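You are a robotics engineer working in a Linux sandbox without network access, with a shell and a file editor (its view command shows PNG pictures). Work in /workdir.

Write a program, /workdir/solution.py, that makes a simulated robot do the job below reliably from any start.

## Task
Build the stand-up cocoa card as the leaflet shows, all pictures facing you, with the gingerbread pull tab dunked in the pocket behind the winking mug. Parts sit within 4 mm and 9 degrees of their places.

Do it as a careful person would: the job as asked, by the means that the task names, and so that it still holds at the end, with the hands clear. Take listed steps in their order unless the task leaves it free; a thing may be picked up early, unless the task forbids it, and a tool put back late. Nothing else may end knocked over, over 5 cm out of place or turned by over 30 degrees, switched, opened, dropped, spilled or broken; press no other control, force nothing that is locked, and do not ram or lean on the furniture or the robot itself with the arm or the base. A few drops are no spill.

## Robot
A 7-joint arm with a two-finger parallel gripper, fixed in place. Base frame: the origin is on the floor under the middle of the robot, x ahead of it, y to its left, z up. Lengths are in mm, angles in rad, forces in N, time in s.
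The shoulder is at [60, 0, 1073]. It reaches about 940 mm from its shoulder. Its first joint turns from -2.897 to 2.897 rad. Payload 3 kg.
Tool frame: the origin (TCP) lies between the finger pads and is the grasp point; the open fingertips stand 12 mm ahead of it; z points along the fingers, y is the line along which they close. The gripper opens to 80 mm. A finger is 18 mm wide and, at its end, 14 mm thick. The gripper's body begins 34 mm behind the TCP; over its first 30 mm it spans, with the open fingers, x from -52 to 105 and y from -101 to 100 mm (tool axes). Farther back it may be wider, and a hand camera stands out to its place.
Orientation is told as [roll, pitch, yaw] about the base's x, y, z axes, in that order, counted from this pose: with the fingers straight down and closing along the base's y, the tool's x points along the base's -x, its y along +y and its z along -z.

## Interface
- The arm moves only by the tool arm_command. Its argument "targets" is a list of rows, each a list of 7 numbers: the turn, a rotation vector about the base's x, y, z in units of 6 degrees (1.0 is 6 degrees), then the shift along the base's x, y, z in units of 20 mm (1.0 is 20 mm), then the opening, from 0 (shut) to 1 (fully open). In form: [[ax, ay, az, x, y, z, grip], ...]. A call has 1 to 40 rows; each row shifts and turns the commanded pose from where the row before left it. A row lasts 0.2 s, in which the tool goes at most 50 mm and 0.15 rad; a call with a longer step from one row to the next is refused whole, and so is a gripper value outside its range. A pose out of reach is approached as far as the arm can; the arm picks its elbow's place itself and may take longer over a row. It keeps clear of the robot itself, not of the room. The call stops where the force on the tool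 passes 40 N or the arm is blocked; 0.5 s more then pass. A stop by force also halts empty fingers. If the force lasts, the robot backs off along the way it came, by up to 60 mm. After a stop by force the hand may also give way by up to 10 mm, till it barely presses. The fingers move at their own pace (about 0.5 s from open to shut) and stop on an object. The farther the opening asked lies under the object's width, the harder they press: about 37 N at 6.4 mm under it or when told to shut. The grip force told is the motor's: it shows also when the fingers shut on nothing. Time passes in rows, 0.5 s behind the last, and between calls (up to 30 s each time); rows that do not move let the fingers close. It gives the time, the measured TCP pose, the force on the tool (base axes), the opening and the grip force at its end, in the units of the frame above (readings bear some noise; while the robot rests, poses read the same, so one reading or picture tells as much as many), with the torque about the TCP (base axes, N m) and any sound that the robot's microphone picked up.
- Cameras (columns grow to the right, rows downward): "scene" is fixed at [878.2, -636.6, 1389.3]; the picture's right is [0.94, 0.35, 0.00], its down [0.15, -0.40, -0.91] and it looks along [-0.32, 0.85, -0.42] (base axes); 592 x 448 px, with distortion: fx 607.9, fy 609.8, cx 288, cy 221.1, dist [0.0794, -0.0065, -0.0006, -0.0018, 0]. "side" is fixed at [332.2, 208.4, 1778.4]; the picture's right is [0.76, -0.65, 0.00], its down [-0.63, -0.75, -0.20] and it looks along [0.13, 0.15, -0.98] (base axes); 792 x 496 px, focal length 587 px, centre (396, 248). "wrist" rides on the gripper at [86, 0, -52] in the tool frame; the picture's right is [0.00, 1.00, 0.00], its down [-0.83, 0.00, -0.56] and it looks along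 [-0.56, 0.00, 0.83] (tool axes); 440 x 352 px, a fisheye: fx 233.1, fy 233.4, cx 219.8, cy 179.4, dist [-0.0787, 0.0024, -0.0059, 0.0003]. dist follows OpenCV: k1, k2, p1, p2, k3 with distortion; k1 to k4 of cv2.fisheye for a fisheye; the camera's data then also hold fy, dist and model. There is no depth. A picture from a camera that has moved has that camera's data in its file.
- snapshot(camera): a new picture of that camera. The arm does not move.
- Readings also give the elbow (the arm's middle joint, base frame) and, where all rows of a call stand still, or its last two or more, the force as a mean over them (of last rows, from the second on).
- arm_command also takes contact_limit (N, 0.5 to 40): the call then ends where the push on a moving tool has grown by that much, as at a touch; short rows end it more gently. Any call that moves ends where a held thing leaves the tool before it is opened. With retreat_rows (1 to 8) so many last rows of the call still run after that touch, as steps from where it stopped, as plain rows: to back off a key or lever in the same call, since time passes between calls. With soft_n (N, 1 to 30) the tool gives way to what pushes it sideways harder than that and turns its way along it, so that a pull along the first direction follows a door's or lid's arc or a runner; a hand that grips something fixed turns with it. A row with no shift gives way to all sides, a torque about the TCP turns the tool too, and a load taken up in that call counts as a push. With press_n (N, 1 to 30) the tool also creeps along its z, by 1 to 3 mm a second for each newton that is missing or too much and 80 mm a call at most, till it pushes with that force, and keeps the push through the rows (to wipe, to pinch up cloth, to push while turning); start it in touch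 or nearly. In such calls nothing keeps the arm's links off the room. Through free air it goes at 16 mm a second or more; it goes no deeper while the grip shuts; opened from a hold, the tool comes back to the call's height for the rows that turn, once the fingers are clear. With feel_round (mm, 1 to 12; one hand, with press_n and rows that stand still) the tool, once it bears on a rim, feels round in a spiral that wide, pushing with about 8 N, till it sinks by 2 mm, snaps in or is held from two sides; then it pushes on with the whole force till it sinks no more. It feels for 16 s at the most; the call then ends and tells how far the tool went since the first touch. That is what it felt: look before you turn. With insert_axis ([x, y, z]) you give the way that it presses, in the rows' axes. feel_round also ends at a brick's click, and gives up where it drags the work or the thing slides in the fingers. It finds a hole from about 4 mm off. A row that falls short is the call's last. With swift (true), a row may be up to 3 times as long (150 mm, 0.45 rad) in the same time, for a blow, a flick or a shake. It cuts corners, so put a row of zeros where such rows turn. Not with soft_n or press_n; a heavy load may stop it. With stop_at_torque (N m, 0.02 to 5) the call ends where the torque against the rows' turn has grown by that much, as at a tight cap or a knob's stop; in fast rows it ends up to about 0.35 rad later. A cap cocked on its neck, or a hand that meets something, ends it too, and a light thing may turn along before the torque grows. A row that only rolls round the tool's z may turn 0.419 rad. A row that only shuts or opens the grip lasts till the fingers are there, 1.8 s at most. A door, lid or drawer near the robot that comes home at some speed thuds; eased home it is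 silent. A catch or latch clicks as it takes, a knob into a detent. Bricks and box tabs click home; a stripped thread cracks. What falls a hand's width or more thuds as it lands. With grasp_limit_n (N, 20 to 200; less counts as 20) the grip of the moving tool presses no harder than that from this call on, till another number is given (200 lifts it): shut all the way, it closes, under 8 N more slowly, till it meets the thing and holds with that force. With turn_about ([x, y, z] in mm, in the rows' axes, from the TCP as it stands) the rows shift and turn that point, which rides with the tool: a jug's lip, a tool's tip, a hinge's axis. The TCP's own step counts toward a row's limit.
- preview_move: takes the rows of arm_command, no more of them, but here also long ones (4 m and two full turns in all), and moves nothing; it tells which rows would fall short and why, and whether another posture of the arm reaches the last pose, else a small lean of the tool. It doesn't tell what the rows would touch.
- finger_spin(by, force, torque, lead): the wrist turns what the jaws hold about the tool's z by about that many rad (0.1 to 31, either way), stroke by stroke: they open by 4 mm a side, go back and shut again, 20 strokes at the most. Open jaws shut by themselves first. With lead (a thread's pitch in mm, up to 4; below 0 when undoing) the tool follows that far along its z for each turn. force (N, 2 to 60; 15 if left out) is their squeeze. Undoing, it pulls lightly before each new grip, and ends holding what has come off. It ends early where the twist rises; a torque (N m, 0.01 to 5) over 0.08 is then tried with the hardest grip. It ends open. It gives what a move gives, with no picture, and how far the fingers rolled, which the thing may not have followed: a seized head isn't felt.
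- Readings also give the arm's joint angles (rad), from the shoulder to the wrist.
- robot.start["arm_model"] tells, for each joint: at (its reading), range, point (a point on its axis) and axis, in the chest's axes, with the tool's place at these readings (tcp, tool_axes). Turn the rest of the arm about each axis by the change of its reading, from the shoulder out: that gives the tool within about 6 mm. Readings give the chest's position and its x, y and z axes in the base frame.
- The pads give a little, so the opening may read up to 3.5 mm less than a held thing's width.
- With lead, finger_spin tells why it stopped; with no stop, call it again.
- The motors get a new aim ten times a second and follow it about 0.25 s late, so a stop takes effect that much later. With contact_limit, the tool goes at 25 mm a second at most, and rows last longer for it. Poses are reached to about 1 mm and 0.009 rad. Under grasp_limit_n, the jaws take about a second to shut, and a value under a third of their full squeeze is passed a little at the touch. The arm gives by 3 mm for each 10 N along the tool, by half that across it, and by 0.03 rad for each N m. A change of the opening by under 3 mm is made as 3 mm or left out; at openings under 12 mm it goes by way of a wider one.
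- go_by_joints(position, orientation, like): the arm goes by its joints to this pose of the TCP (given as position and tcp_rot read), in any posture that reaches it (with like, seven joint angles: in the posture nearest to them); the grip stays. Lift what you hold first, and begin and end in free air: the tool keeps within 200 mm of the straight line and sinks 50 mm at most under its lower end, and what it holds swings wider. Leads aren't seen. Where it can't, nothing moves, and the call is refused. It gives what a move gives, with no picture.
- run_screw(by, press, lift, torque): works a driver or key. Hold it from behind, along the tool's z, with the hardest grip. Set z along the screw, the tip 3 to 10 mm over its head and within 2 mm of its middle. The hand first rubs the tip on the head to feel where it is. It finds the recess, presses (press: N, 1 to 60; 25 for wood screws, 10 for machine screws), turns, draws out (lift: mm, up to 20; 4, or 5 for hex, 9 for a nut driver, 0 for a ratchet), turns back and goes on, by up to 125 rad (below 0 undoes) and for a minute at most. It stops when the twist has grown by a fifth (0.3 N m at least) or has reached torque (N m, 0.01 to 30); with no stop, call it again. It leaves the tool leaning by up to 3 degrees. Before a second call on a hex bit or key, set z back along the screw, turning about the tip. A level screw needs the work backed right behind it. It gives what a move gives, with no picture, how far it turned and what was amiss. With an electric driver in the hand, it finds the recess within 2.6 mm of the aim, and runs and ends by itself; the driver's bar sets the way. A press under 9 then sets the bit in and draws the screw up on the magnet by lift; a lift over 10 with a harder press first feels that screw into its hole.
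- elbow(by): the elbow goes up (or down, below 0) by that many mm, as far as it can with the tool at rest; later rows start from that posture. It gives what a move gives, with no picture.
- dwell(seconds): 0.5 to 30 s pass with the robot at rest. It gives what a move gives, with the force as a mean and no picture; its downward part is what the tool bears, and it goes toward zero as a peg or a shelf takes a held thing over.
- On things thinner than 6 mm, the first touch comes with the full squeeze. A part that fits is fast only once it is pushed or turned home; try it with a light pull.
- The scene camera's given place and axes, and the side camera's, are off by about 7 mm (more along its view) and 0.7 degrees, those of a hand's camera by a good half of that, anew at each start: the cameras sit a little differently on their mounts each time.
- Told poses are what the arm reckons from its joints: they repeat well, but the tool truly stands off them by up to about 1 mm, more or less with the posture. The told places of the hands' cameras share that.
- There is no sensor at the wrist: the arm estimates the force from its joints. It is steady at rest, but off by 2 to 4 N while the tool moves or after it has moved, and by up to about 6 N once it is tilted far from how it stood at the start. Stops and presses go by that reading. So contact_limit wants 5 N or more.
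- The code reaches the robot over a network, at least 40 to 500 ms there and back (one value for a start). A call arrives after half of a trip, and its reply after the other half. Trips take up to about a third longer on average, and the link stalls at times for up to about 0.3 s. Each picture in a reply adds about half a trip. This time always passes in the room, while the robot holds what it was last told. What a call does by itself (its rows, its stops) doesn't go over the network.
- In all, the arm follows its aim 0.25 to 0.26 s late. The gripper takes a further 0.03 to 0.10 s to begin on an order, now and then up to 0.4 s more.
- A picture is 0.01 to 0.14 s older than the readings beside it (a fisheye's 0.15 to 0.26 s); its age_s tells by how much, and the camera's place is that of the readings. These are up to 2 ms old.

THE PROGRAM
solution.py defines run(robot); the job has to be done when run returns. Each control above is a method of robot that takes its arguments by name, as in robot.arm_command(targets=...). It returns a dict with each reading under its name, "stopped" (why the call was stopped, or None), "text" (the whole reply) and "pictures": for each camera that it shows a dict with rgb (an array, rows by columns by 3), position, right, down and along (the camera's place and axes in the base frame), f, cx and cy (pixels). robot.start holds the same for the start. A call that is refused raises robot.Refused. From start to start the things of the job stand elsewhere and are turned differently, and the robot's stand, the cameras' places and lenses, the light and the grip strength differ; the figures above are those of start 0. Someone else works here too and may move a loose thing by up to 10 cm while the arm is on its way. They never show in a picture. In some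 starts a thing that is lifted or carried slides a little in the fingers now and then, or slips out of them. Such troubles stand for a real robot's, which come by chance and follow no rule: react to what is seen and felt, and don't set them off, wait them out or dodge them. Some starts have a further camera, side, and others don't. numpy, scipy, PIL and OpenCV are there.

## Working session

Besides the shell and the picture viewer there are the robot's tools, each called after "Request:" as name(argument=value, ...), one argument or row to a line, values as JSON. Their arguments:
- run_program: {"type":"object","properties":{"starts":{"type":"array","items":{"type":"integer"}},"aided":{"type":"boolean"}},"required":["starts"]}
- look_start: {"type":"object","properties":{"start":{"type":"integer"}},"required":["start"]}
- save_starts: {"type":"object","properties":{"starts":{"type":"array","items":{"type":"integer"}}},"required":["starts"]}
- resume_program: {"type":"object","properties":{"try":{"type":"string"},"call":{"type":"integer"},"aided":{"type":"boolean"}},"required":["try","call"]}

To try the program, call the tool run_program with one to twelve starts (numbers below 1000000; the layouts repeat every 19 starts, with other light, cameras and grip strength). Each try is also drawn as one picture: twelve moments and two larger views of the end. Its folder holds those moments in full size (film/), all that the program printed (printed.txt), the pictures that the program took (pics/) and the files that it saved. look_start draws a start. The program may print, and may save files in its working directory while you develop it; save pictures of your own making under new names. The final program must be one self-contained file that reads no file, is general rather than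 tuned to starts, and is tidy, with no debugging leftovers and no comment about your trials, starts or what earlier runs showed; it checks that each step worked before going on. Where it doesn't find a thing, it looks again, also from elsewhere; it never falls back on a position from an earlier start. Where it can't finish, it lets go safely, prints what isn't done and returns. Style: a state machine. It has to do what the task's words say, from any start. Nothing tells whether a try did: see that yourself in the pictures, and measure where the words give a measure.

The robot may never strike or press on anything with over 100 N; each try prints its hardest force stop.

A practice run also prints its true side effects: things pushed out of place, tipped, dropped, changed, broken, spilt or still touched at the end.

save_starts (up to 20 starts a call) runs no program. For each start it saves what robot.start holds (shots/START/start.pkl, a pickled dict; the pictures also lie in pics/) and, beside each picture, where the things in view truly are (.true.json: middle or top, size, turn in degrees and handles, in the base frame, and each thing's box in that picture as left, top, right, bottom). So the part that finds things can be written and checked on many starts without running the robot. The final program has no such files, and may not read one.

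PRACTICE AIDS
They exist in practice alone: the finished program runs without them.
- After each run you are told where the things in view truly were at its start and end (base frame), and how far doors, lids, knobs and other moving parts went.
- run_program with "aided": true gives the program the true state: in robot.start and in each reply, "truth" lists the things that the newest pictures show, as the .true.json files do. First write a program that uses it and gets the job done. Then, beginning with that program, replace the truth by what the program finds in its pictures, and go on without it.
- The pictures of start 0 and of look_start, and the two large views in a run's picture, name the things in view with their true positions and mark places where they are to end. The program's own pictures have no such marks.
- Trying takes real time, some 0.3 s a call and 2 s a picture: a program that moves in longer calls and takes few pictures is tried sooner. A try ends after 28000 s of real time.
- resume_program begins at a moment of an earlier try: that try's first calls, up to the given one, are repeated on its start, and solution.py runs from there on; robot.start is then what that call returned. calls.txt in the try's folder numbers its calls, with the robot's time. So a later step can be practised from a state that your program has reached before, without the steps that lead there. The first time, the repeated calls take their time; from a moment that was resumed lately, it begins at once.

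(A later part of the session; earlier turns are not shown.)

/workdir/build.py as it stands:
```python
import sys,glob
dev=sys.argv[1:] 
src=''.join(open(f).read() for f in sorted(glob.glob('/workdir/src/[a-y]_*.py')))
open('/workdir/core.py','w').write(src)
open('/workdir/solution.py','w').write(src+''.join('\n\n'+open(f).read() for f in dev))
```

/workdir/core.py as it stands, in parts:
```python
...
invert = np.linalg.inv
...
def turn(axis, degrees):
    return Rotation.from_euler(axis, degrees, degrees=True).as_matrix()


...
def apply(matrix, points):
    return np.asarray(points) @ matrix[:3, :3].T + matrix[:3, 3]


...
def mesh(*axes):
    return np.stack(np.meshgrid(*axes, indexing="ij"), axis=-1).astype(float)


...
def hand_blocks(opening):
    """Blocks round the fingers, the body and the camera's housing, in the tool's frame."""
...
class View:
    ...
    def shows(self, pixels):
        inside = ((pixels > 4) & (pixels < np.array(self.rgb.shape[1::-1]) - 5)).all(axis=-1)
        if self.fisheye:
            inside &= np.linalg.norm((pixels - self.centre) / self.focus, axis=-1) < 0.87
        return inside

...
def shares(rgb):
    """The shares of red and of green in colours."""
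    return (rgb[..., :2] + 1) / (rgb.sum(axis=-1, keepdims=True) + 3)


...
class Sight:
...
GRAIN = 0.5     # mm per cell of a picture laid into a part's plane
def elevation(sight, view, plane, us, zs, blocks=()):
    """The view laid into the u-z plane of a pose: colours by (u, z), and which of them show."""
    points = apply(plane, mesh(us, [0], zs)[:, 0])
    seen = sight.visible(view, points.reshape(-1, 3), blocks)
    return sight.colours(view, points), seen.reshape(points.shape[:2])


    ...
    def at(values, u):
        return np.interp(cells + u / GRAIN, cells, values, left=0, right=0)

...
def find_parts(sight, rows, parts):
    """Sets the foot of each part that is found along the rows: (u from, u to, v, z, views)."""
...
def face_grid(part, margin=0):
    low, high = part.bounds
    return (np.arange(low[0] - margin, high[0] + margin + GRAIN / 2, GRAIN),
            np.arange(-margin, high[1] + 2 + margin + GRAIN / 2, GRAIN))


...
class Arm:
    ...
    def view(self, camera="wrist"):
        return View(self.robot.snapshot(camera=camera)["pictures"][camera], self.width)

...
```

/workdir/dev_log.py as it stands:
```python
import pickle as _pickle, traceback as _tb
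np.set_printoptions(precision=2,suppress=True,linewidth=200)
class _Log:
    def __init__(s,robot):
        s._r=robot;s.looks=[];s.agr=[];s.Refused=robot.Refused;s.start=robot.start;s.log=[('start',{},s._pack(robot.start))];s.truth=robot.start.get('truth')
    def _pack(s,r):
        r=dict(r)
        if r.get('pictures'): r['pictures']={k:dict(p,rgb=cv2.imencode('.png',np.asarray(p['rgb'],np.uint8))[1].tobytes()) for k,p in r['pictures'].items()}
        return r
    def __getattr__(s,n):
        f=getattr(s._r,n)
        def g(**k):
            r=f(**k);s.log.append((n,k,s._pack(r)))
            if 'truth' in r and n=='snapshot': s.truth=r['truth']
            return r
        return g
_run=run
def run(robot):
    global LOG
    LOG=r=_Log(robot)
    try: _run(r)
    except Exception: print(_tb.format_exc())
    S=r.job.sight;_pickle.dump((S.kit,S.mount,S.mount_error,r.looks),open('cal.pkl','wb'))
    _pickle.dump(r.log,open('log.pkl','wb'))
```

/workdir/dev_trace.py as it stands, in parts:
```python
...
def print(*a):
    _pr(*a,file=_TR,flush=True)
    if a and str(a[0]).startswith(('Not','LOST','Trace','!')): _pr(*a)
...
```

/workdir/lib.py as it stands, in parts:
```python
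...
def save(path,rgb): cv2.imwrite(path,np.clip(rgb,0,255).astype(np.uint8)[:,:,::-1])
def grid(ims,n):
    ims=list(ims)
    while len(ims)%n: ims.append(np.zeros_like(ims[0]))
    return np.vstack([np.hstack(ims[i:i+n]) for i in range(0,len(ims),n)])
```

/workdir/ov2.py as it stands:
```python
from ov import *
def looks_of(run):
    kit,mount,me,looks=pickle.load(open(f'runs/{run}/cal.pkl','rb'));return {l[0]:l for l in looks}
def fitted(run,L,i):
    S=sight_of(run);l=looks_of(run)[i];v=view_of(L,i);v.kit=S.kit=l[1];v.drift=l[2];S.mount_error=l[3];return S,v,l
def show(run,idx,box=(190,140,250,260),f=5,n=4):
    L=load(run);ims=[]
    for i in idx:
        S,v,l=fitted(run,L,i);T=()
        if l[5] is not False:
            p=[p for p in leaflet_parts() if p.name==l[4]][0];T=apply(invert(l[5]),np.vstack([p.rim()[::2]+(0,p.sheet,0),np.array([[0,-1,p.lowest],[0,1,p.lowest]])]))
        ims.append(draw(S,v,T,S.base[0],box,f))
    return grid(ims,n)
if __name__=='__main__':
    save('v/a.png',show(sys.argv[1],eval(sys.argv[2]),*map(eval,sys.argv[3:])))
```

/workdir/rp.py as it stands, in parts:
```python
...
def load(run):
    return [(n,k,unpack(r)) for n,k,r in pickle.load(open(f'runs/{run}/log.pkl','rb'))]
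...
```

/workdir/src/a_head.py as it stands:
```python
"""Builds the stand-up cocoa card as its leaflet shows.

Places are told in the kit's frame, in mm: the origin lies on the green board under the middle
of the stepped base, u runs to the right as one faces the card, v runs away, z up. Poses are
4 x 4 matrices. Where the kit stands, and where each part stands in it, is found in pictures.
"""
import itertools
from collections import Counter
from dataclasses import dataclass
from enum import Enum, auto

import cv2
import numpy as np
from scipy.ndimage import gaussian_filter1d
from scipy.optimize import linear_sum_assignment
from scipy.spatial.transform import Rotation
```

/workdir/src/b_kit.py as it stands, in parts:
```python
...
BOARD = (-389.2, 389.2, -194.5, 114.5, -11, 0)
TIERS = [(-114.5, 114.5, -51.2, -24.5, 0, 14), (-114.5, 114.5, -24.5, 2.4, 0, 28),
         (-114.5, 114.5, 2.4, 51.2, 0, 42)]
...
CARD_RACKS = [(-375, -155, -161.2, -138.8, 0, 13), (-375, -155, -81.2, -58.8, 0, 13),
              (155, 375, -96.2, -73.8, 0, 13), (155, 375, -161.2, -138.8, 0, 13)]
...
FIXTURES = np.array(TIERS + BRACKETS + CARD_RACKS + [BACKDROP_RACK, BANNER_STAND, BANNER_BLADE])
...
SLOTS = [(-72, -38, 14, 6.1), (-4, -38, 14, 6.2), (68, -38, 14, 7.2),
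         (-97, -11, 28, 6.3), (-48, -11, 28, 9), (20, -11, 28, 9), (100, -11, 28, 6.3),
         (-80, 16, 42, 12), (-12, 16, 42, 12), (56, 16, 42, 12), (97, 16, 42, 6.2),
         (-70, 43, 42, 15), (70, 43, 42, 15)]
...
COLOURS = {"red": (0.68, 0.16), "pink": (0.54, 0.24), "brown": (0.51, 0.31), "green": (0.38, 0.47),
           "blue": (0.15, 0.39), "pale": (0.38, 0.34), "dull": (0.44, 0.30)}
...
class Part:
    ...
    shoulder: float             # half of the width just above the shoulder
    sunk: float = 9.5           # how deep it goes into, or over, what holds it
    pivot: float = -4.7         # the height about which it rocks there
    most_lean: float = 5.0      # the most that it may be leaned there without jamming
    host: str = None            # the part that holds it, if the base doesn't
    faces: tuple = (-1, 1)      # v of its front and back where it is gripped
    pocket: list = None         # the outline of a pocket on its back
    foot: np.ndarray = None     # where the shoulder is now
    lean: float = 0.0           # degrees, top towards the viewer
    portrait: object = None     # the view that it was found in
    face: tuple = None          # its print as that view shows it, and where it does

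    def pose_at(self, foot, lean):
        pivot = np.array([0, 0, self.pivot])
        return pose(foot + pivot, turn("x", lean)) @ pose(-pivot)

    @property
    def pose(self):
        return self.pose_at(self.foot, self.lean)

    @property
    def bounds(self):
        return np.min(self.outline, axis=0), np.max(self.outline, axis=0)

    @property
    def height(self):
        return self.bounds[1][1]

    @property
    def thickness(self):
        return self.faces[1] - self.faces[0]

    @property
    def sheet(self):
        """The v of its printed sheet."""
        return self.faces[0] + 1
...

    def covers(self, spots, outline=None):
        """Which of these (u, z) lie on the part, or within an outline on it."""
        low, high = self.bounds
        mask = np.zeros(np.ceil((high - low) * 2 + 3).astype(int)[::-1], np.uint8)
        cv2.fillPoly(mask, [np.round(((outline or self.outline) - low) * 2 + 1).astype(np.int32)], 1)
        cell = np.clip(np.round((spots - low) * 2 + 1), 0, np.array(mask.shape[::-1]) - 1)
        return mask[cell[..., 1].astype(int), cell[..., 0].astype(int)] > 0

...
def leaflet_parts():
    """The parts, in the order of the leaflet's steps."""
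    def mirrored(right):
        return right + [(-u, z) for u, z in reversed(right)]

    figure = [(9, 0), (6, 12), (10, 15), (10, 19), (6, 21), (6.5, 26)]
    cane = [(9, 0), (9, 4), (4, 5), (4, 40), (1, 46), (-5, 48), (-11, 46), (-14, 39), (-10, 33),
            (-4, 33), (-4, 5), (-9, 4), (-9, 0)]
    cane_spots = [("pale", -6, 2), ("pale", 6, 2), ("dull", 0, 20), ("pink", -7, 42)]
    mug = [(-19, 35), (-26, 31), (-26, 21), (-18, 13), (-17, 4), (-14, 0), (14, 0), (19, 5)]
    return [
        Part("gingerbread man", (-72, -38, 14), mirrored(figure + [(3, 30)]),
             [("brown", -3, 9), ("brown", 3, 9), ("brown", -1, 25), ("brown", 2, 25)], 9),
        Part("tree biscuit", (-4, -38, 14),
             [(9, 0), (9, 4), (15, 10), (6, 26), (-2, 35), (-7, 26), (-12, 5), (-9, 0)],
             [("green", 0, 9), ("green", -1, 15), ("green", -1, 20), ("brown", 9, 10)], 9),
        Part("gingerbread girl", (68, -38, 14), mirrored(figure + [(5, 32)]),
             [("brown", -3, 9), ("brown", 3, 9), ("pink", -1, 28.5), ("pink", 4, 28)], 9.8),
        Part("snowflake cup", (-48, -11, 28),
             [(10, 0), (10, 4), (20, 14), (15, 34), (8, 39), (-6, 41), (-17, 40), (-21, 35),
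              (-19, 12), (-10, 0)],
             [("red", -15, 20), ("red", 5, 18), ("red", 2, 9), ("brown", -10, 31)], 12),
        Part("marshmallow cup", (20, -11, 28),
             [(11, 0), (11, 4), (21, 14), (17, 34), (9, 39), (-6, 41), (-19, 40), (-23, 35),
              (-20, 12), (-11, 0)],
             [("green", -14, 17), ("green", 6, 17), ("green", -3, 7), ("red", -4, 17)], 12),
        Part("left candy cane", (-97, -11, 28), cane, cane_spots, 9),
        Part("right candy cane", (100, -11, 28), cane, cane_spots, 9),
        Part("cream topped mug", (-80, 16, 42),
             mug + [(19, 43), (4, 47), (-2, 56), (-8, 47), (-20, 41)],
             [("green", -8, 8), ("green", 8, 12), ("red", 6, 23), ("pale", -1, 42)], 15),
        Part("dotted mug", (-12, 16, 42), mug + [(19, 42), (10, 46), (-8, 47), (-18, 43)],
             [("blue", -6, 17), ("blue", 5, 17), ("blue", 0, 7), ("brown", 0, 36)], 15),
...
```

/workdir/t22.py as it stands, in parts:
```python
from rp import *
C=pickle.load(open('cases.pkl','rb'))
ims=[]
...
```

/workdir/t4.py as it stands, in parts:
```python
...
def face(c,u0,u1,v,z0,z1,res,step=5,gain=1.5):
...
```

View /workdir/v/a.png

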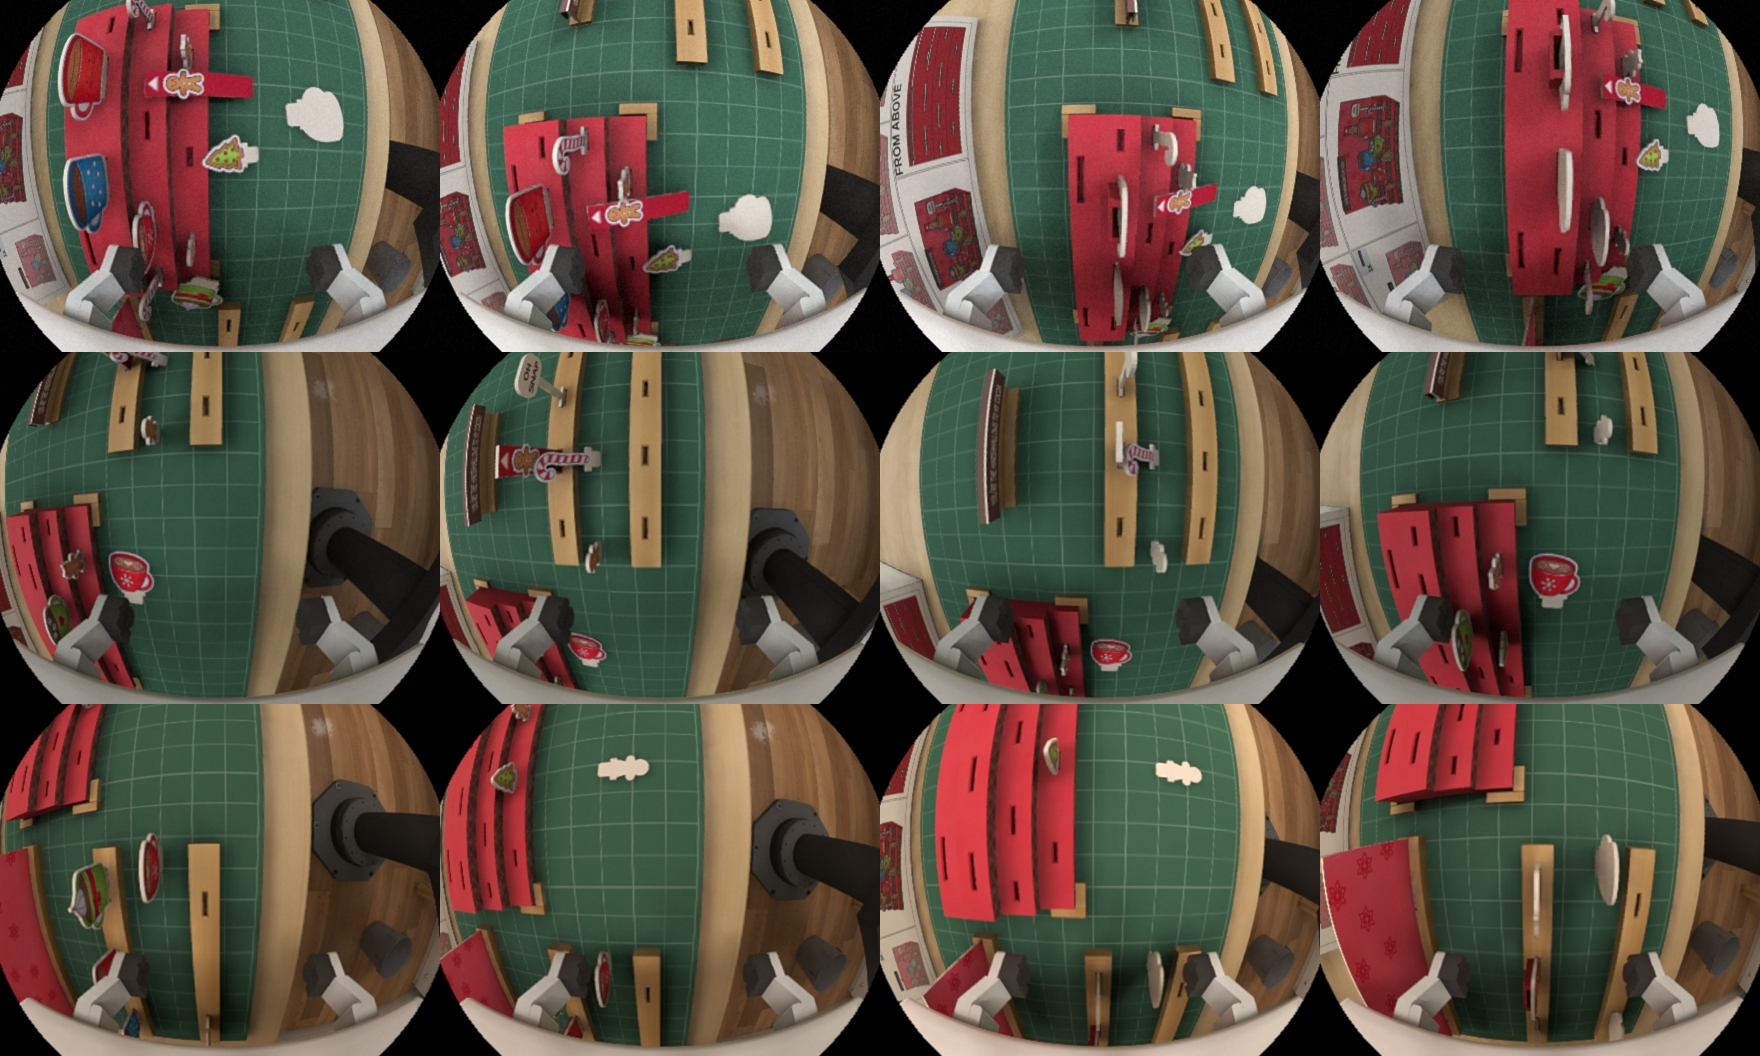

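View /workdir/v/b.png

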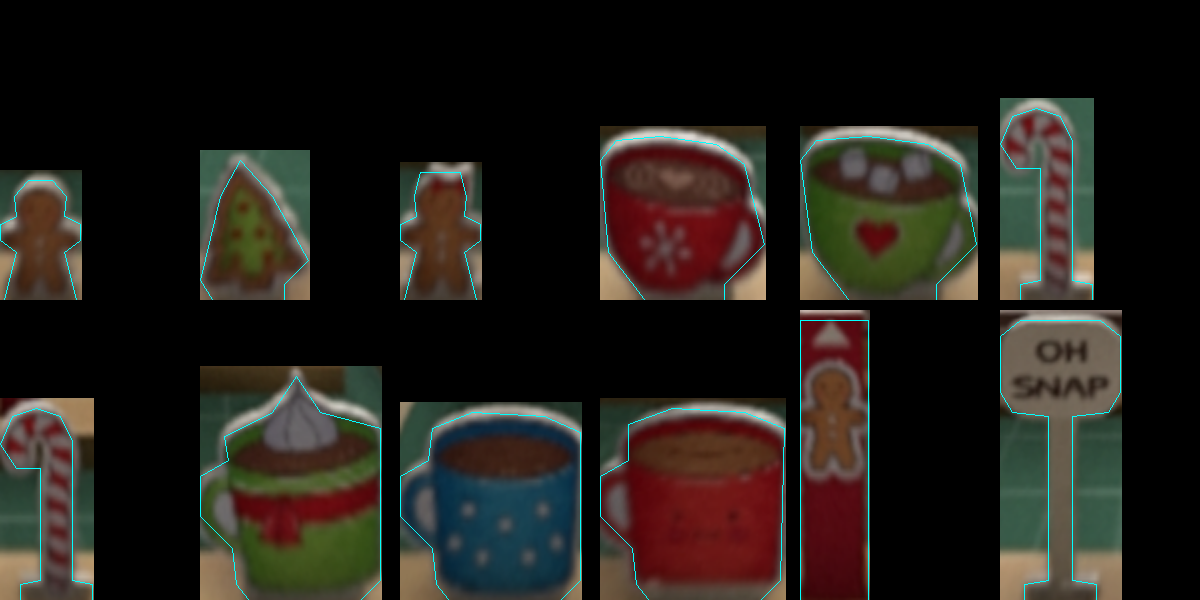

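```bash
cd /workdir && cat > t23.py <<'E'
from ov2 import *
import sys
run=sys.argv[1]
L=load(run);lk=looks_of(run);ids=sorted(lk)[:10]
vs=[]
for i in ids: S,v,l=fitted(run,L,i);vs.append(v)
parts=[p for p in leaflet_parts() if not p.long]
rows=[(r[0],r[1],np.mean(r[2:4]),13,vs[1+2*k:3+2*k]) for k,r in enumerate(CARD_RACKS)]
find_parts(S,rows,parts)
ims=[];f=6
for p in parts:
    if p.name in('right candy cane','pull tab','speech bubble'): continue
    us,zs=np.arange(-30,30,1/f),np.arange(-3,62,1/f)
    im,_=elevation(S,p.portrait,p.pose@pose((0,-1,0)),us,zs)
    im=np.clip(255*(im.transpose(1,0,2)[::-1]/190)**0.75,0,255).astype(np.uint8).copy()
    px=lambda u,z:(int((u+30)*f),int(im.shape[0]-(z+3)*f))
    for u in range(-30,31,5):
        for z in range(0,62,5): cv2.circle(im,px(u,z),1 if u%10 or z%10 else 2,(255,255,0) if u else (255,0,255),-1)
    cv2.polylines(im,[np.array([px(*q) for q in p.outline],np.int32)],True,(0,255,255),1)
    ims.append(im)
save('v/a.png',grid(ims,5))
E
python3 t23.py 017_start0
```

```text
(no output)
```

View /workdir/v/a.png

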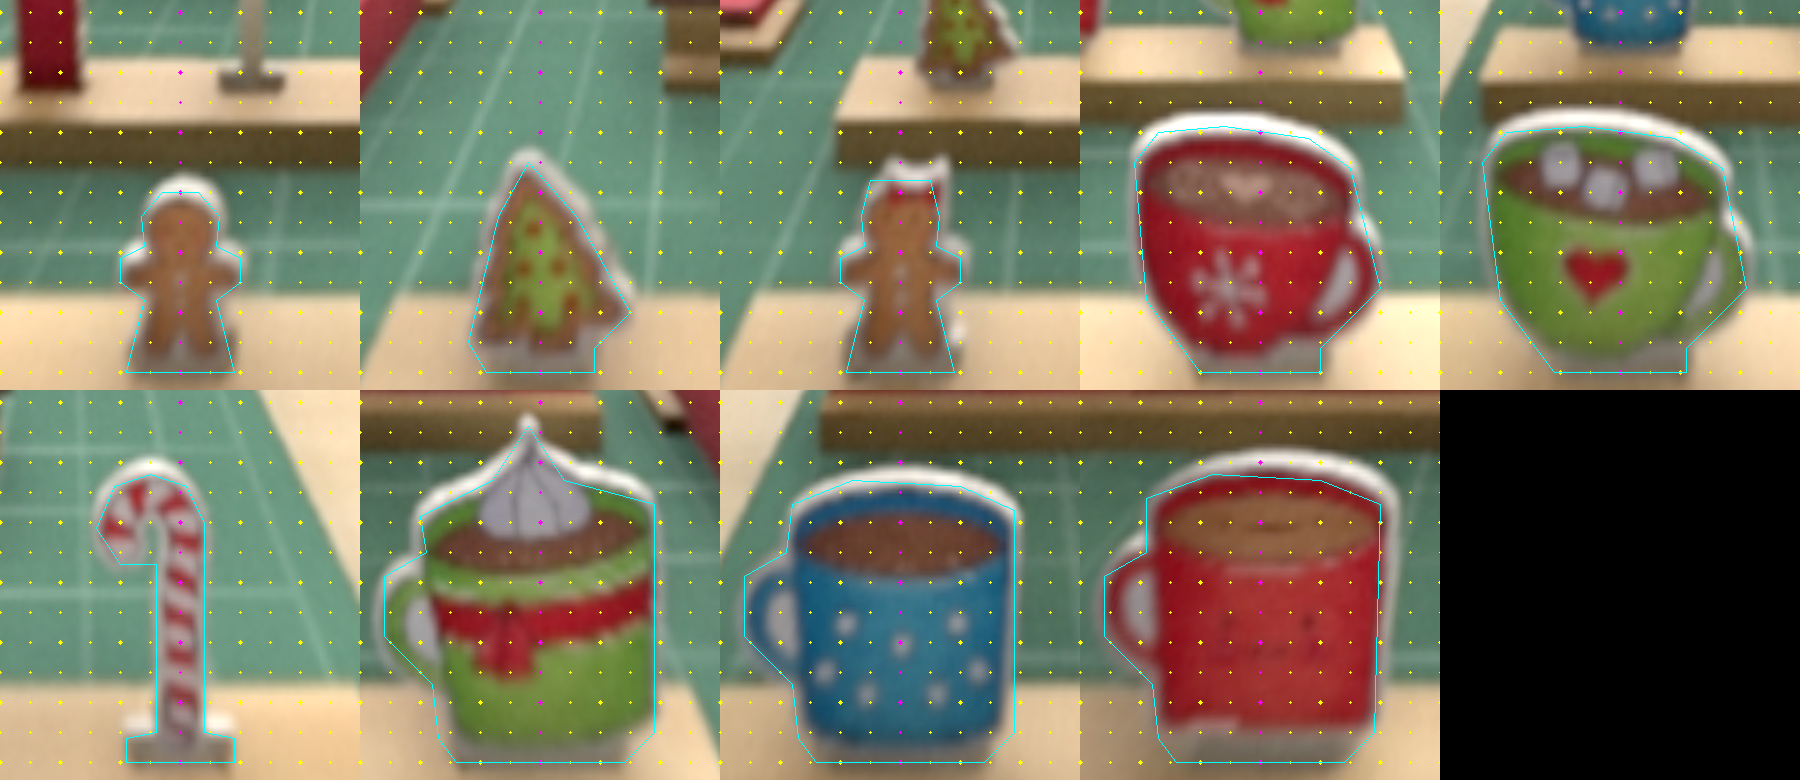

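```bash
cd /workdir && python3 - <<'E'
import re
s=open('src/b_kit.py').read()
s=s.replace('''(-2, 35), (-7, 26), (-12, 5), (-9, 0)]''','''(-2, 35), (-8, 26), (-12.5, 5), (-9, 4), (-9, 0)]''')
s=s.replace('''             [(10, 0), (10, 4), (20, 14), (15, 34), (8, 39), (-6, 41), (-17, 40), (-21, 35),
              (-19, 12), (-10, 0)],''','''             [(11, 0), (11, 5), (19, 9), (21, 18), (15, 34), (8, 39), (-6, 41), (-17, 40), (-22, 35),
              (-20, 12), (-11, 2), (-11, 0)],''')
s=s.replace('''             [(11, 0), (11, 4), (21, 14), (17, 34), (9, 39), (-6, 41), (-19, 40), (-23, 35),
              (-20, 12), (-11, 0)],''','''             [(11, 0), (11, 5), (20, 9), (22, 18), (17, 34), (9, 39), (-6, 41), (-19, 40), (-24, 35),
              (-21, 12), (-11, 2), (-11, 0)],''')
s=s.replace('''(-18, 13), (-17, 4), (-14, 0), (14, 0), (19, 5)]''','''(-24, 16), (-18, 13), (-17, 4), (-14, 0), (14, 0), (19, 5)]''')
s=s.replace('''    lean: float = 0.0           # degrees, top towards the viewer
''','''    lean: float = 0.0           # degrees, top towards the viewer
    turned: np.ndarray = None   # how it is turned as well, if it stands loose
''')
s=s.replace('''        return pose(foot + pivot, turn("x", lean)) @ pose(-pivot)
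''','''        return pose(foot + pivot, turn("x", lean)) @ pose(-pivot)
''')
s=s.replace('''    def covers(self, spots, outline=None):''','''    @property
    def tab(self):
        """Half of the width of what it has below its shoulder."""
        halves = [half for *place, half in SLOTS if tuple(place) == self.place]
        return 0.0 if self.long else (halves + [self.shoulder])[0]

    @property
    def middle(self):
        low, high = self.bounds
        return np.array([(low[0] + high[0]) / 2, 0, (self.lowest + high[1]) / 2])

    def covers(self, spots, outline=None):''')
s=s.replace("    turned: np.ndarray = None   # how it is turned as well, if it stands loose\n","")
open('src/b_kit.py','w').write(s)
E
cat > src/e_stray.py <<'E'
# --------------------------------------------------------------------------------------------
# Finding a part that lies loose, in any pose
# --------------------------------------------------------------------------------------------

def relief():
    """The height of the table, the board and its fixtures at each mm, from (-500, -500) on."""
    heights = np.full((1001, 1001), float(BOARD[4]))
    for left, right, front, back, _, top in np.vstack([BOARD, FIXTURES]) + (500, 500, 500, 500, 0, 0):
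        cells = heights[round(left):round(right) + 1, round(front):round(back) + 1]
        np.maximum(cells, top, out=cells)
    return heights


RELIEF = relief()


def ground(points):
    """The height of what lies under the points."""
    cells = np.clip(np.round(np.asarray(points)[..., :2]).astype(int) + 500, 0, 1000)
    return RELIEF[cells[..., 0], cells[..., 1]]


def tones(rgb):
    """Colours as (share of red, share of green, logarithm of brightness)."""
    return np.concatenate([shares(rgb + 4), np.log(rgb.sum(axis=-1, keepdims=True) + 15)], axis=-1)


class Scene:
    """Views round a spot, with how odd each pixel's colour is for what should show there."""
    LOW, BIN, BINS = np.array([0.05, 0.05, 2.5]), np.array([0.01, 0.01, 0.15]), (80, 60, 30)

    def __init__(self, sight, views, standing):
        self.views = views
        self.cameras = [invert(sight.camera(view)) for view in views]
        self.tones = [tones(view.rgb) for view in views]
        zones, free = zip(*(self._expected(sight, view, standing) for view in views))
        bins = [tuple(np.moveaxis(np.clip((item - self.LOW) // self.BIN, 0, np.subtract(self.BINS, 1)), -1, 0)
                      .astype(int)) for item in self.tones]
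        usual = np.full((len(views),) + zones[0].shape, 0.02)
        for zone in range(4):
            counts = np.zeros(self.BINS)
            for k in range(len(views)):
                np.add.at(counts, tuple(axis[free[k] & (zones[k] == zone)] for axis in bins[k]), 1)
            density = gaussian_filter(counts, 0.8) / (counts.sum() + 100) / self.BIN.prod()
            for k in range(len(views)):
                near = cv2.dilate((zones[k] == zone).astype(np.uint8), np.ones((5, 5)))
                usual[k] = np.maximum(usual[k], density[bins[k]] * near)
        oddness = np.clip(-np.log(usual / 30), -2, 4)
        self.maps = [np.dstack([self.tones[k], oddness[k], np.ones_like(free[k])]).astype(np.float32)
                     * free[k][..., None] for k in range(len(views))]

    @staticmethod
    def _expected(sight, view, standing):
        """Which of (table, board, wood, base) each pixel should show, and where nothing hides it."""
        def paint(picture, to_camera, corners, value, margin=0):
            rim = np.vstack([np.linspace(a, b, 12) for a, b in zip(corners, np.roll(corners, -1, axis=0))])
            pixels = [np.round(view.pixels(apply(to_camera, rim))).astype(np.int32)]
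            cv2.fillPoly(picture, pixels, value)
            cv2.polylines(picture, pixels, True, value, 2 * margin + 1)

        def paint_blocks(picture, to_camera, blocks, value, margin=0):
            for left, right, front, back, bottom, top in blocks:
                for z in np.linspace(bottom, top, int((top - bottom) / 2) + 2):
                    paint(picture, to_camera, [(left, front, z), (right, front, z), (right, back, z),
                                               (left, back, z)], value, margin)

        camera = invert(sight.camera(view))
        zones, hid = np.zeros((2,) + view.rgb.shape[:2], np.uint8)
        for zone, blocks in enumerate(([BOARD], FIXTURES[len(TIERS):], TIERS), 1):
            paint_blocks(zones, camera, blocks, zone)
        for part in standing:
            for v in part.faces:
                paint(hid, camera @ part.pose, np.insert(np.array(part.outline, float), 1, v, axis=1), 1, 3)
        paint_blocks(hid, invert(sight.eye), hand_blocks(view.opening)[:-1], 1, 3)
        everywhere = mesh(*map(np.arange, zones.shape))[..., ::-1]
        return zones, view.shows(everywhere) & (hid == 0)

    def sample(self, k, points, blur=0):
        """(Tones, oddness, whether free to see) of a view at a two-dimensional array of points."""
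        pixels = self.views[k].pixels(apply(self.cameras[k], points)).astype(np.float32)
        found = np.dstack([cv2.remap(np.ascontiguousarray(layers), pixels, None, cv2.INTER_LINEAR)
                           for layers in (self.maps[k][..., :3], self.maps[k][..., 3:])])
        return found[..., :3] / np.maximum(found[..., 4:], 1e-3), found[..., 3], found[..., 4]

    def odd_spots(self, near, reach, count=3):
        """The middles of the largest lumps of space that look odd from all sides."""
        span = np.arange(-reach, reach + 1, 3)
        cells = mesh(near[0] + span, near[1] + span, np.arange(-10, 100, 3))
        flat = cells.reshape(len(span), -1, 3)
        _, oddness, free = zip(*(self.sample(k, flat) for k in range(len(self.views))))
        agreed = np.clip(np.where(np.array(free) > 0.9, oddness, 4).min(axis=0), 0, 3) * (np.sum(free, axis=0) > 1.9)
        lumps = gaussian_filter(agreed.reshape(cells.shape[:3]) * (cells[..., 2] > ground(cells)), 2.5,
                                mode="constant")
        spots = []
        for _ in range(count):
            spots.append(cells[np.unravel_index(lumps.argmax(), lumps.shape)])
            lumps[np.linalg.norm(cells - spots[-1], axis=-1) < 25] = 0
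        return spots


class Looks:
    """How a part looks from its front and its back: tones at points all over it."""

    def __init__(self, part, spacing):
        low, high = part.bounds
        spots = mesh(np.arange(low[0] + spacing / 2, high[0], spacing),
                     np.arange(part.lowest + spacing / 2, high[1], spacing)).reshape(-1, 2)
        on_tab = (spots[:, 1] < 0) & (np.abs(spots[:, 0]) < part.tab)
        spots = spots[on_tab | (spots[:, 1] > 0) & part.covers(spots)]
        picture = cv2.GaussianBlur(part.face[0], None, max(spacing / 4, 0.4) / GRAIN)
        cells = np.round((np.maximum(spots, (-np.inf, 2)) - (low[0], 0)) / GRAIN).astype(int)
        self.front = tones(picture[cells[:, 0], cells[:, 1]])
        self.plain = np.r_[COLOURS["pale"], np.percentile(self.front[:, 2], 85)]
        if part.host is None:
            self.front[spots[:, 1] < 0] = self.plain
        self.points = np.insert(spots, 1, 0, axis=1) - part.middle
        self.area = spacing ** 2

    def evidence(self, scene, places, rotations):
        """How much likelier the views are with the part's middle at each of these poses than without."""
        points = np.einsum("nij,pj->npi", rotations, self.points) + places[:, None]
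        above = points[..., 2] - ground(points)
        total = 0
        for k, camera in enumerate(scene.cameras):
            seen, oddness, free = scene.sample(k, points)
            way = invert(camera)[:3, 3] - places
            facing = -(way * rotations[:, :, 1]).sum(axis=1) / np.linalg.norm(way, axis=1)
            off = seen - np.where(facing[:, None, None] > 0, self.front, self.plain)
            off[..., 2] -= ((off[..., 2] * free).sum(axis=1) / (free.sum(axis=1) + 1e-3))[:, None]
            unlike = np.minimum(((off / (0.05, 0.04, 0.35)) ** 2).sum(axis=2) / 2, 3)
            total = total + (oddness - unlike * free).sum(axis=1) * (np.abs(facing) + 0.05)
        sunk, afloat = np.maximum(-above, 0).mean(axis=1), np.maximum(above.min(axis=1) - 3, 0)
        return total / len(scene.cameras) / len(self.points) - 0.3 * sunk - 0.03 * afloat


def find_loose(scene, part, near, reach):
    """The pose of a loose part within reach of a spot, and the evidence for it."""
    chance = np.random.default_rng(0)

    def refine(looks, places, rotations, keep, spreads, tries=24):
        for spread in spreads:
            moves = chance.normal(size=(len(places), tries, 6)) * spread * chance.random((len(places), tries, 1))
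            moves[:, 0] = 0
            swings = Rotation.from_rotvec(moves[..., 3:].reshape(-1, 3) / 20).as_matrix()
            places = (places[:, None] + moves[..., :3]).reshape(-1, 3)
            rotations = swings @ np.repeat(rotations, tries, axis=0)
            scores = looks.evidence(scene, places, rotations)
            best = scores.reshape(-1, tries).argmax(axis=1) + tries * np.arange(len(moves))
            places, rotations, scores = places[best], rotations[best], scores[best]
        best = np.argsort(-scores)[:keep]
        return places[best], rotations[best], scores[best[0]]

    size = np.sqrt(len(part.rim())) / 8.5
    rough, fine = Looks(part, 3.5 * size), Looks(part, 1.2 * size)
    starts = []
    for spot in scene.odd_spots(near, reach):
        rotations = Rotation.random(4000, random_state=chance).as_matrix()
        along = chance.uniform(-0.25, 0.25, (4000, 1)) * rough.points[chance.integers(len(rough.points), size=4000)] * 3
        places = spot + chance.normal(size=(4000, 3)) * 2 + np.einsum("nij,nj->ni", rotations, along)
        best = np.argsort(-rough.evidence(scene, places, rotations))[:40]
        starts.append((places[best], rotations[best]))
    places, rotations, _ = refine(rough, *map(np.concatenate, zip(*starts)), 30, [6, 5, 4, 4, 3, 3])
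    places, rotations, _ = refine(rough, places, rotations, 8, [4, 3, 3, 2, 2, 2])
    places, rotations, score = refine(fine, places, rotations, 1, np.geomspace(2.5, 0.3, 20))
    return pose(places[0], rotations[0]) @ pose(-part.middle), score


E
sed -i 's/from scipy.ndimage import gaussian_filter1d/from scipy.ndimage import gaussian_filter, gaussian_filter1d/' src/a_head.py
python3 build.py dev_trace.py dev_log.py
cat > t24.py <<'E'
from rp import *
import sys
C=pickle.load(open('cases.pkl','rb'));ims=[]
ks=eval(sys.argv[1]) if len(sys.argv)>1 else range(len(C))
new={p.name:p for p in leaflet_parts()}
for k in ks:
    c=C[k];S=c['S'];p=c['part'];t0=time.time()
    for q in c['parts']: q.outline=new[q.name].outline
    if p.face is None: print(k,'no face');continue
    f=p.face[0];us,zs=face_grid(p);p.face=(cv2.resize(f,(len(zs),len(us))),None)
    sc=Scene(S,c['views'],[q for q in c['parts'] if q.foot is not None and q is not p]);t1=time.time()
    P,score=find_loose(sc,p,c['at'],100)
    m=apply(P,p.middle);t=c['true']
    print(k,p.name[:12],'%.2f'%score,'err',np.round(m-t[0],1),'tilt %.0f/%.0f'%(np.degrees(np.arccos(P[2,2])),t[2]),'up',P[:3,2],'face',-P[:3,1],'t %.1f %.1f'%(t1-t0,time.time()-t1))
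    j=int(np.argmin([np.linalg.norm((S.camera(v)[:3,3]-m)[:2]) for v in c['views'][:2]]));v=c['views'][j]
    px=v.pixels(apply(invert(S.camera(v))@P,np.vstack([p.rim(),[(-p.tab,0,p.lowest),(p.tab,0,p.lowest)]])));ctr=np.round(v.pixels(apply(invert(S.camera(v)),t[0]))).astype(int)
    out=[]
    for im in (v.rgb,np.dstack([sc.maps[j][...,3]*40+80]*2+[sc.maps[j][...,4]*80])):
        im=cv2.resize(cv2.getRectSubPix(np.clip(im,0,255).astype(np.uint8),(120,120),tuple(map(float,ctr))),None,fx=2,fy=2)
        if not out:
            for q in (px-ctr+60)*2: cv2.circle(im,tuple(np.round(q).astype(int)),1,(0,255,255),-1)
        out.append(im if not out else cv2.resize(im,(120,240))[:, :] )
    im=np.hstack([out[0],np.vstack([cv2.resize(out[1],(120,120)),np.zeros((120,120,3),np.uint8)])]);cv2.putText(im,str(k),(250,150),0,0.7,(255,0,255),2);ims.append(im)
save('v/a.png',grid(ims,5))
E
python3 t24.py
```

```text
0 gingerbread  0.81 err [-1.9  0.7  1.3] tilt 57/58 up [0.02 0.84 0.54] face [ 0.03 -0.54  0.84] t 0.4 3.8
1 left candy c 0.17 err [-2.4 -0.4  0.1] tilt 80/82 up [-0.98  0.    0.17] face [-0.01 -1.   -0.04] t 0.3 3.2
2 dotted mug 0.44 err [-2.   0.3  1.6] tilt 32/33 up [0.01 0.53 0.85] face [-0.01 -0.85  0.53] t 0.3 8.3
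3 speech bubbl 0.04 err [-99.6  55.1  37.8] tilt 167/84 up [-0.18  0.14 -0.97] face [-0.96 -0.24  0.14] t 0.3 3.3
4 tree biscuit 1.33 err [-0.7 -1.2  0.5] tilt 65/66 up [0.01 0.9  0.43] face [-0.04 -0.43  0.9 ] t 0.3 4.6
5 marshmallow  0.27 err [-2.  -1.9 -1.7] tilt 0/0 up [-0.01 -0.    1.  ] face [-0.01 -1.   -0.  ] t 0.3 7.6
6 cream topped 0.91 err [-2.9 -0.5 -0.3] tilt 107/104 up [-0.88  0.38 -0.29] face [-0.3   0.03  0.95] t 0.3 7.7
7 pull tab 0.01 err [-50.   -5.9  14.3] tilt 150/64 up [-0.28 -0.42 -0.86] face [ 0.94 -0.31 -0.16] t 0.3 5.1
8 banner -0.01 err [-171.7   35.8   44.5] tilt 99/90 up [ 0.08 -0.99 -0.15] face [ 0.89  0.14 -0.42] t 0.3 5.6
9 gingerbread  0.79 err [-0.9  0.4  1.9] tilt 92/90 up [-0.    1.   -0.03] face [0.3  0.03 0.95] t 0.3 3.5
10 left candy c 0.00 err [-91.1 183.1  32.2] tilt 28/90 up [-0.31 -0.34  0.89] face [ 0.5  -0.85 -0.16] t 0.3 3.1
11 dotted mug 0.00 err [-20.6  70.1  28.3] tilt 175/90 up [-0.08  0.05 -1.  ] face [ 0.02 -1.   -0.05] t 0.3 8.3
12 speech bubbl 0.07 err [-1.1 -0.8 -2.8] tilt 1/0 up [0.   0.01 1.  ] face [ 0.01 -1.    0.01] t 0.4 3.6
13 gingerbread  -0.01 err [ 3.6  9.4 19.7] tilt 13/90 up [-0.09 -0.22  0.97] face [-0.99 -0.09 -0.11] t 0.3 3.5
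14 snowflake cu 0.28 err [-2.1 -0.4 -1.2] tilt 1/0 up [-0.01 -0.01  1.  ] face [-0.   -1.   -0.01] t 0.3 7.3
15 right candy  0.51 err [0.6 0.  4.1] tilt 83/82 up [-0.02  0.99  0.12] face [ 0.71 -0.07  0.7 ] t 0.3 2.8
16 winking mug 0.33 err [-1.2  2.7  3.1] tilt 94/90 up [-0.01  1.   -0.06] face [0.1  0.07 0.99] t 0.3 6.9
17 tree biscuit 0.43 err [-1.9 -0.4  1.1] tilt 2/0 up [ 0.01 -0.02  1.  ] face [ 0.01 -1.   -0.02] t 0.3 4.0
18 marshmallow  0.97 err [-1.2  1.5  0.4] tilt 85/90 up [-0.    1.    0.08] face [-0.02 -0.08  1.  ] t 0.3 6.6
19 cream topped 0.75 err [-1.3  1.3  1.4] tilt 69/72 up [0.16 0.92 0.35] face [ 0.02 -0.36  0.93] t 0.3 6.8
20 pull tab 0.03 err [-12.4  11.2   8.1] tilt 84/64 up [ 0.99 -0.12  0.11] face [-0.08 -0.96 -0.26] t 0.3 4.3
21 banner -0.03 err [-0.2  9.   7.7] tilt 153/90 up [ 0.01  0.46 -0.89] face [-0.    0.89  0.46] t 0.3 4.8
22 gingerbread  0.37 err [-0.6 -1.9  0.1] tilt 1/0 up [ 0.01 -0.02  1.  ] face [ 0.   -1.   -0.02] t 0.3 3.1
23 snowflake cu 0.22 err [-1.1 -1.2  0.1] tilt 1/0 up [-0.01 -0.01  1.  ] face [-0.01 -1.   -0.01] t 0.3 6.2
24 right candy  0.23 err [-0.7 -0.3 -1.3] tilt 34/32 up [-0.02  0.56  0.83] face [ 0.24 -0.8   0.55] t 0.3 2.5
25 winking mug 0.34 err [0.7 0.  4.2] tilt 88/89 up [-0.06  1.    0.03] face [ 0.24 -0.01  0.97] t 0.3 6.4
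```

View /workdir/v/a.png

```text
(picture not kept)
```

```bash
cd /workdir && python3 - <<'E'
s=open('src/e_stray.py').read()
old=s[s.index("        zones, free = zip("):s.index("    @staticmethod\n    def _expected")]
new='''        self.maps = []
        for view, tone in zip(views, self.tones):
            zones, free = self._expected(sight, view, standing)
            usual = np.max([self._usualness(tone, zones == zone, free) for zone in range(5)], axis=0)
            oddness = np.clip(-np.log(usual / 30 + 1e-9), -2, 4)
            self.maps.append(np.dstack([tone, oddness, free]).astype(np.float32) * free[..., None])

    def _usualness(self, tone, zone, free):
        """How common each pixel's tone is in a zone's own colour and its shadows; 0 off the zone."""
        bins = np.clip((tone - self.LOW) // self.BIN, 0, np.subtract(self.BINS, 1)).astype(int)
        counts, sample = np.zeros(self.BINS), zone & free
        if sample.any():
            off = tone[sample] - np.median(tone[sample], axis=0)
            hue = np.linalg.norm(off[:, :2], axis=1)
            np.add.at(counts, tuple(bins[sample][(hue < 3 * np.median(hue) + 0.01) | (off[:, 2] < -0.3)].T), 1)
        density = gaussian_filter(counts, 0.8) / (counts.sum() + 100) / self.BIN.prod()
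        return density[tuple(np.moveaxis(bins, -1, 0))] * cv2.dilate(zone.astype(np.uint8), np.ones((5, 5)))

'''
s=s.replace(old,new)
s=s.replace('''enumerate(([BOARD], FIXTURES[len(TIERS):], TIERS), 1)''','''enumerate(([APRON], [BOARD], FIXTURES[len(TIERS):], TIERS), 1)''')
s=s.replace("Which of (table, board, wood, base)","Which of (room, table, board, wood, base)")
s=s.replace("np.insert(spots, 1, 0, axis=1) - part.middle","np.insert(spots, 1, part.sheet, axis=1) - part.middle")
s=s.replace("        self.area = spacing ** 2\n","")
s=s.replace("- 0.3 * sunk - 0.03 * afloat","- sunk - 0.1 * afloat - 0.01 * places[:, 2]")
s=s.replace("np.maximum(-above, 0).mean(axis=1)","np.maximum(1 - above, 0).mean(axis=1)")
s=s.replace('''            off[..., 2] -= ((off[..., 2] * free).sum(axis=1) / (free.sum(axis=1) + 1e-3))[:, None]
''','''            lighting = (off[..., 2] * free).sum(axis=1) / (free.sum(axis=1) + 1e-3)
            off[..., 2] -= np.clip(lighting, -0.5, 1.3)[:, None]
''')
open('src/e_stray.py','w').write(s)
s=open('src/b_kit.py').read()
s=s.replace('''TIERS = [''','''APRON = (-430, 430, -238, 155, -11, -11)    # the table round the board
TIERS = [''',1)
open('src/b_kit.py','w').write(s)
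E
python3 build.py dev_trace.py dev_log.py; sed -i "s/'up',P\[:3,2\],'face',-P\[:3,1\],'t %.1f %.1f'%(t1-t0,time.time()-t1))/'up',P[:2,2],'face',-P[:3,1])/" t24.py; time python3 t24.py
```

```text
0 gingerbread  2.77 err [-1.8  0.5  0.5] tilt 63/58 up [-0.    0.89] face [ 0.04 -0.45  0.89]
1 left candy c 1.19 err [-2.1  2.2 -0.9] tilt 86/82 up [-1.   -0.02] face [-0.03 -0.78 -0.63]
2 dotted mug 0.86 err [-2.1  0.3 -0.1] tilt 35/33 up [0.   0.57] face [-0.01 -0.82  0.57]
3 speech bubbl 0.94 err [-1.9 -0.2  0.5] tilt 83/84 up [-0.99  0.01] face [0.01 1.   0.04]
4 tree biscuit 3.09 err [-0.8 -1.3  0.4] tilt 69/66 up [0.01 0.94] face [ 0.03 -0.35  0.93]
5 marshmallow  0.80 err [-1.6 -2.2 -0.6] tilt 1/0 up [ 0.   -0.01] face [-0.01 -1.   -0.01]
6 cream topped 2.15 err [-2.8 -0.6 -0.5] tilt 103/104 up [-0.89  0.38] face [-0.25  0.01  0.97]
7 pull tab 2.12 err [-1.5 -2.4  0.3] tilt 64/64 up [-0.   0.9] face [ 0.   -0.45  0.9 ]
8 banner 2.40 err [-0.5 -4.2 -1.9] tilt 73/90 up [ 0.   -0.96] face [-0.    0.29  0.96]
9 gingerbread  3.44 err [-0.8  0.2  1.6] tilt 92/90 up [0. 1.] face [0.05 0.03 1.  ]
10 left candy c 3.44 err [-1.9  0.4  1.7] tilt 87/90 up [ 0. -1.] face [ 0.03 -0.04 -1.  ]
11 dotted mug 1.78 err [-2.1  0.1  0.5] tilt 87/90 up [ 0.02 -1.  ] face [-0.   -0.05 -1.  ]
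12 speech bubbl 0.29 err [-1.6 -1.5 -0. ] tilt 1/0 up [ 0.01 -0.  ] face [ 0.01 -1.   -0.  ]
13 gingerbread  3.63 err [-1.4  0.7  1.1] tilt 89/90 up [-0. -1.] face [ 0.1  -0.02 -0.99]
14 snowflake cu 0.69 err [-1.8 -0.5 -0.1] tilt 2/0 up [-0.02 -0.02] face [-0.02 -1.   -0.02]
15 right candy  3.17 err [-0.5  0.3  1.6] tilt 83/82 up [-0.    0.99] face [ 0.03 -0.12  0.99]
16 winking mug 2.79 err [-1.2  2.5  2.4] tilt 87/90 up [-0.  1.] face [ 0.12 -0.05  0.99]
17 tree biscuit 0.78 err [-2.  -0.3  0.7] tilt 2/0 up [-0.   -0.03] face [ 0.02 -1.   -0.03]
18 marshmallow  2.76 err [-1.2  1.3  0.6] tilt 88/90 up [0. 1.] face [-0.   -0.03  1.  ]
19 cream topped 2.35 err [-1.4  1.   0.6] tilt 73/72 up [0.14 0.94] face [ 0.02 -0.31  0.95]
20 pull tab 1.53 err [-0.2 -0.5  0.4] tilt 63/64 up [-0.08  0.89] face [ 0.18 -0.43  0.88]
21 banner 2.93 err [-1.  3. -0.] tilt 77/90 up [0.   0.97] face [-0.01 -0.22  0.97]
22 gingerbread  0.46 err [-0.9 -1.9  0.6] tilt 2/0 up [ 0.03 -0.02] face [ 0.02 -1.   -0.02]
23 snowflake cu 0.64 err [-1.  -0.8  0.1] tilt 3/0 up [-0.05 -0.02] face [-0.03 -1.   -0.02]
24 right candy  1.54 err [-188.3   19.6  -22.4] tilt 88/32 up [0.99 0.11] face [-0.03 -0.06  1.  ]
25 winking mug 3.02 err [ 0.7 -0.1  3.9] tilt 87/89 up [-0.06  1.  ] face [ 0.23 -0.04  0.97]
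real	2m6.242s
user	2m6.208s
sys	0m3.924s
```

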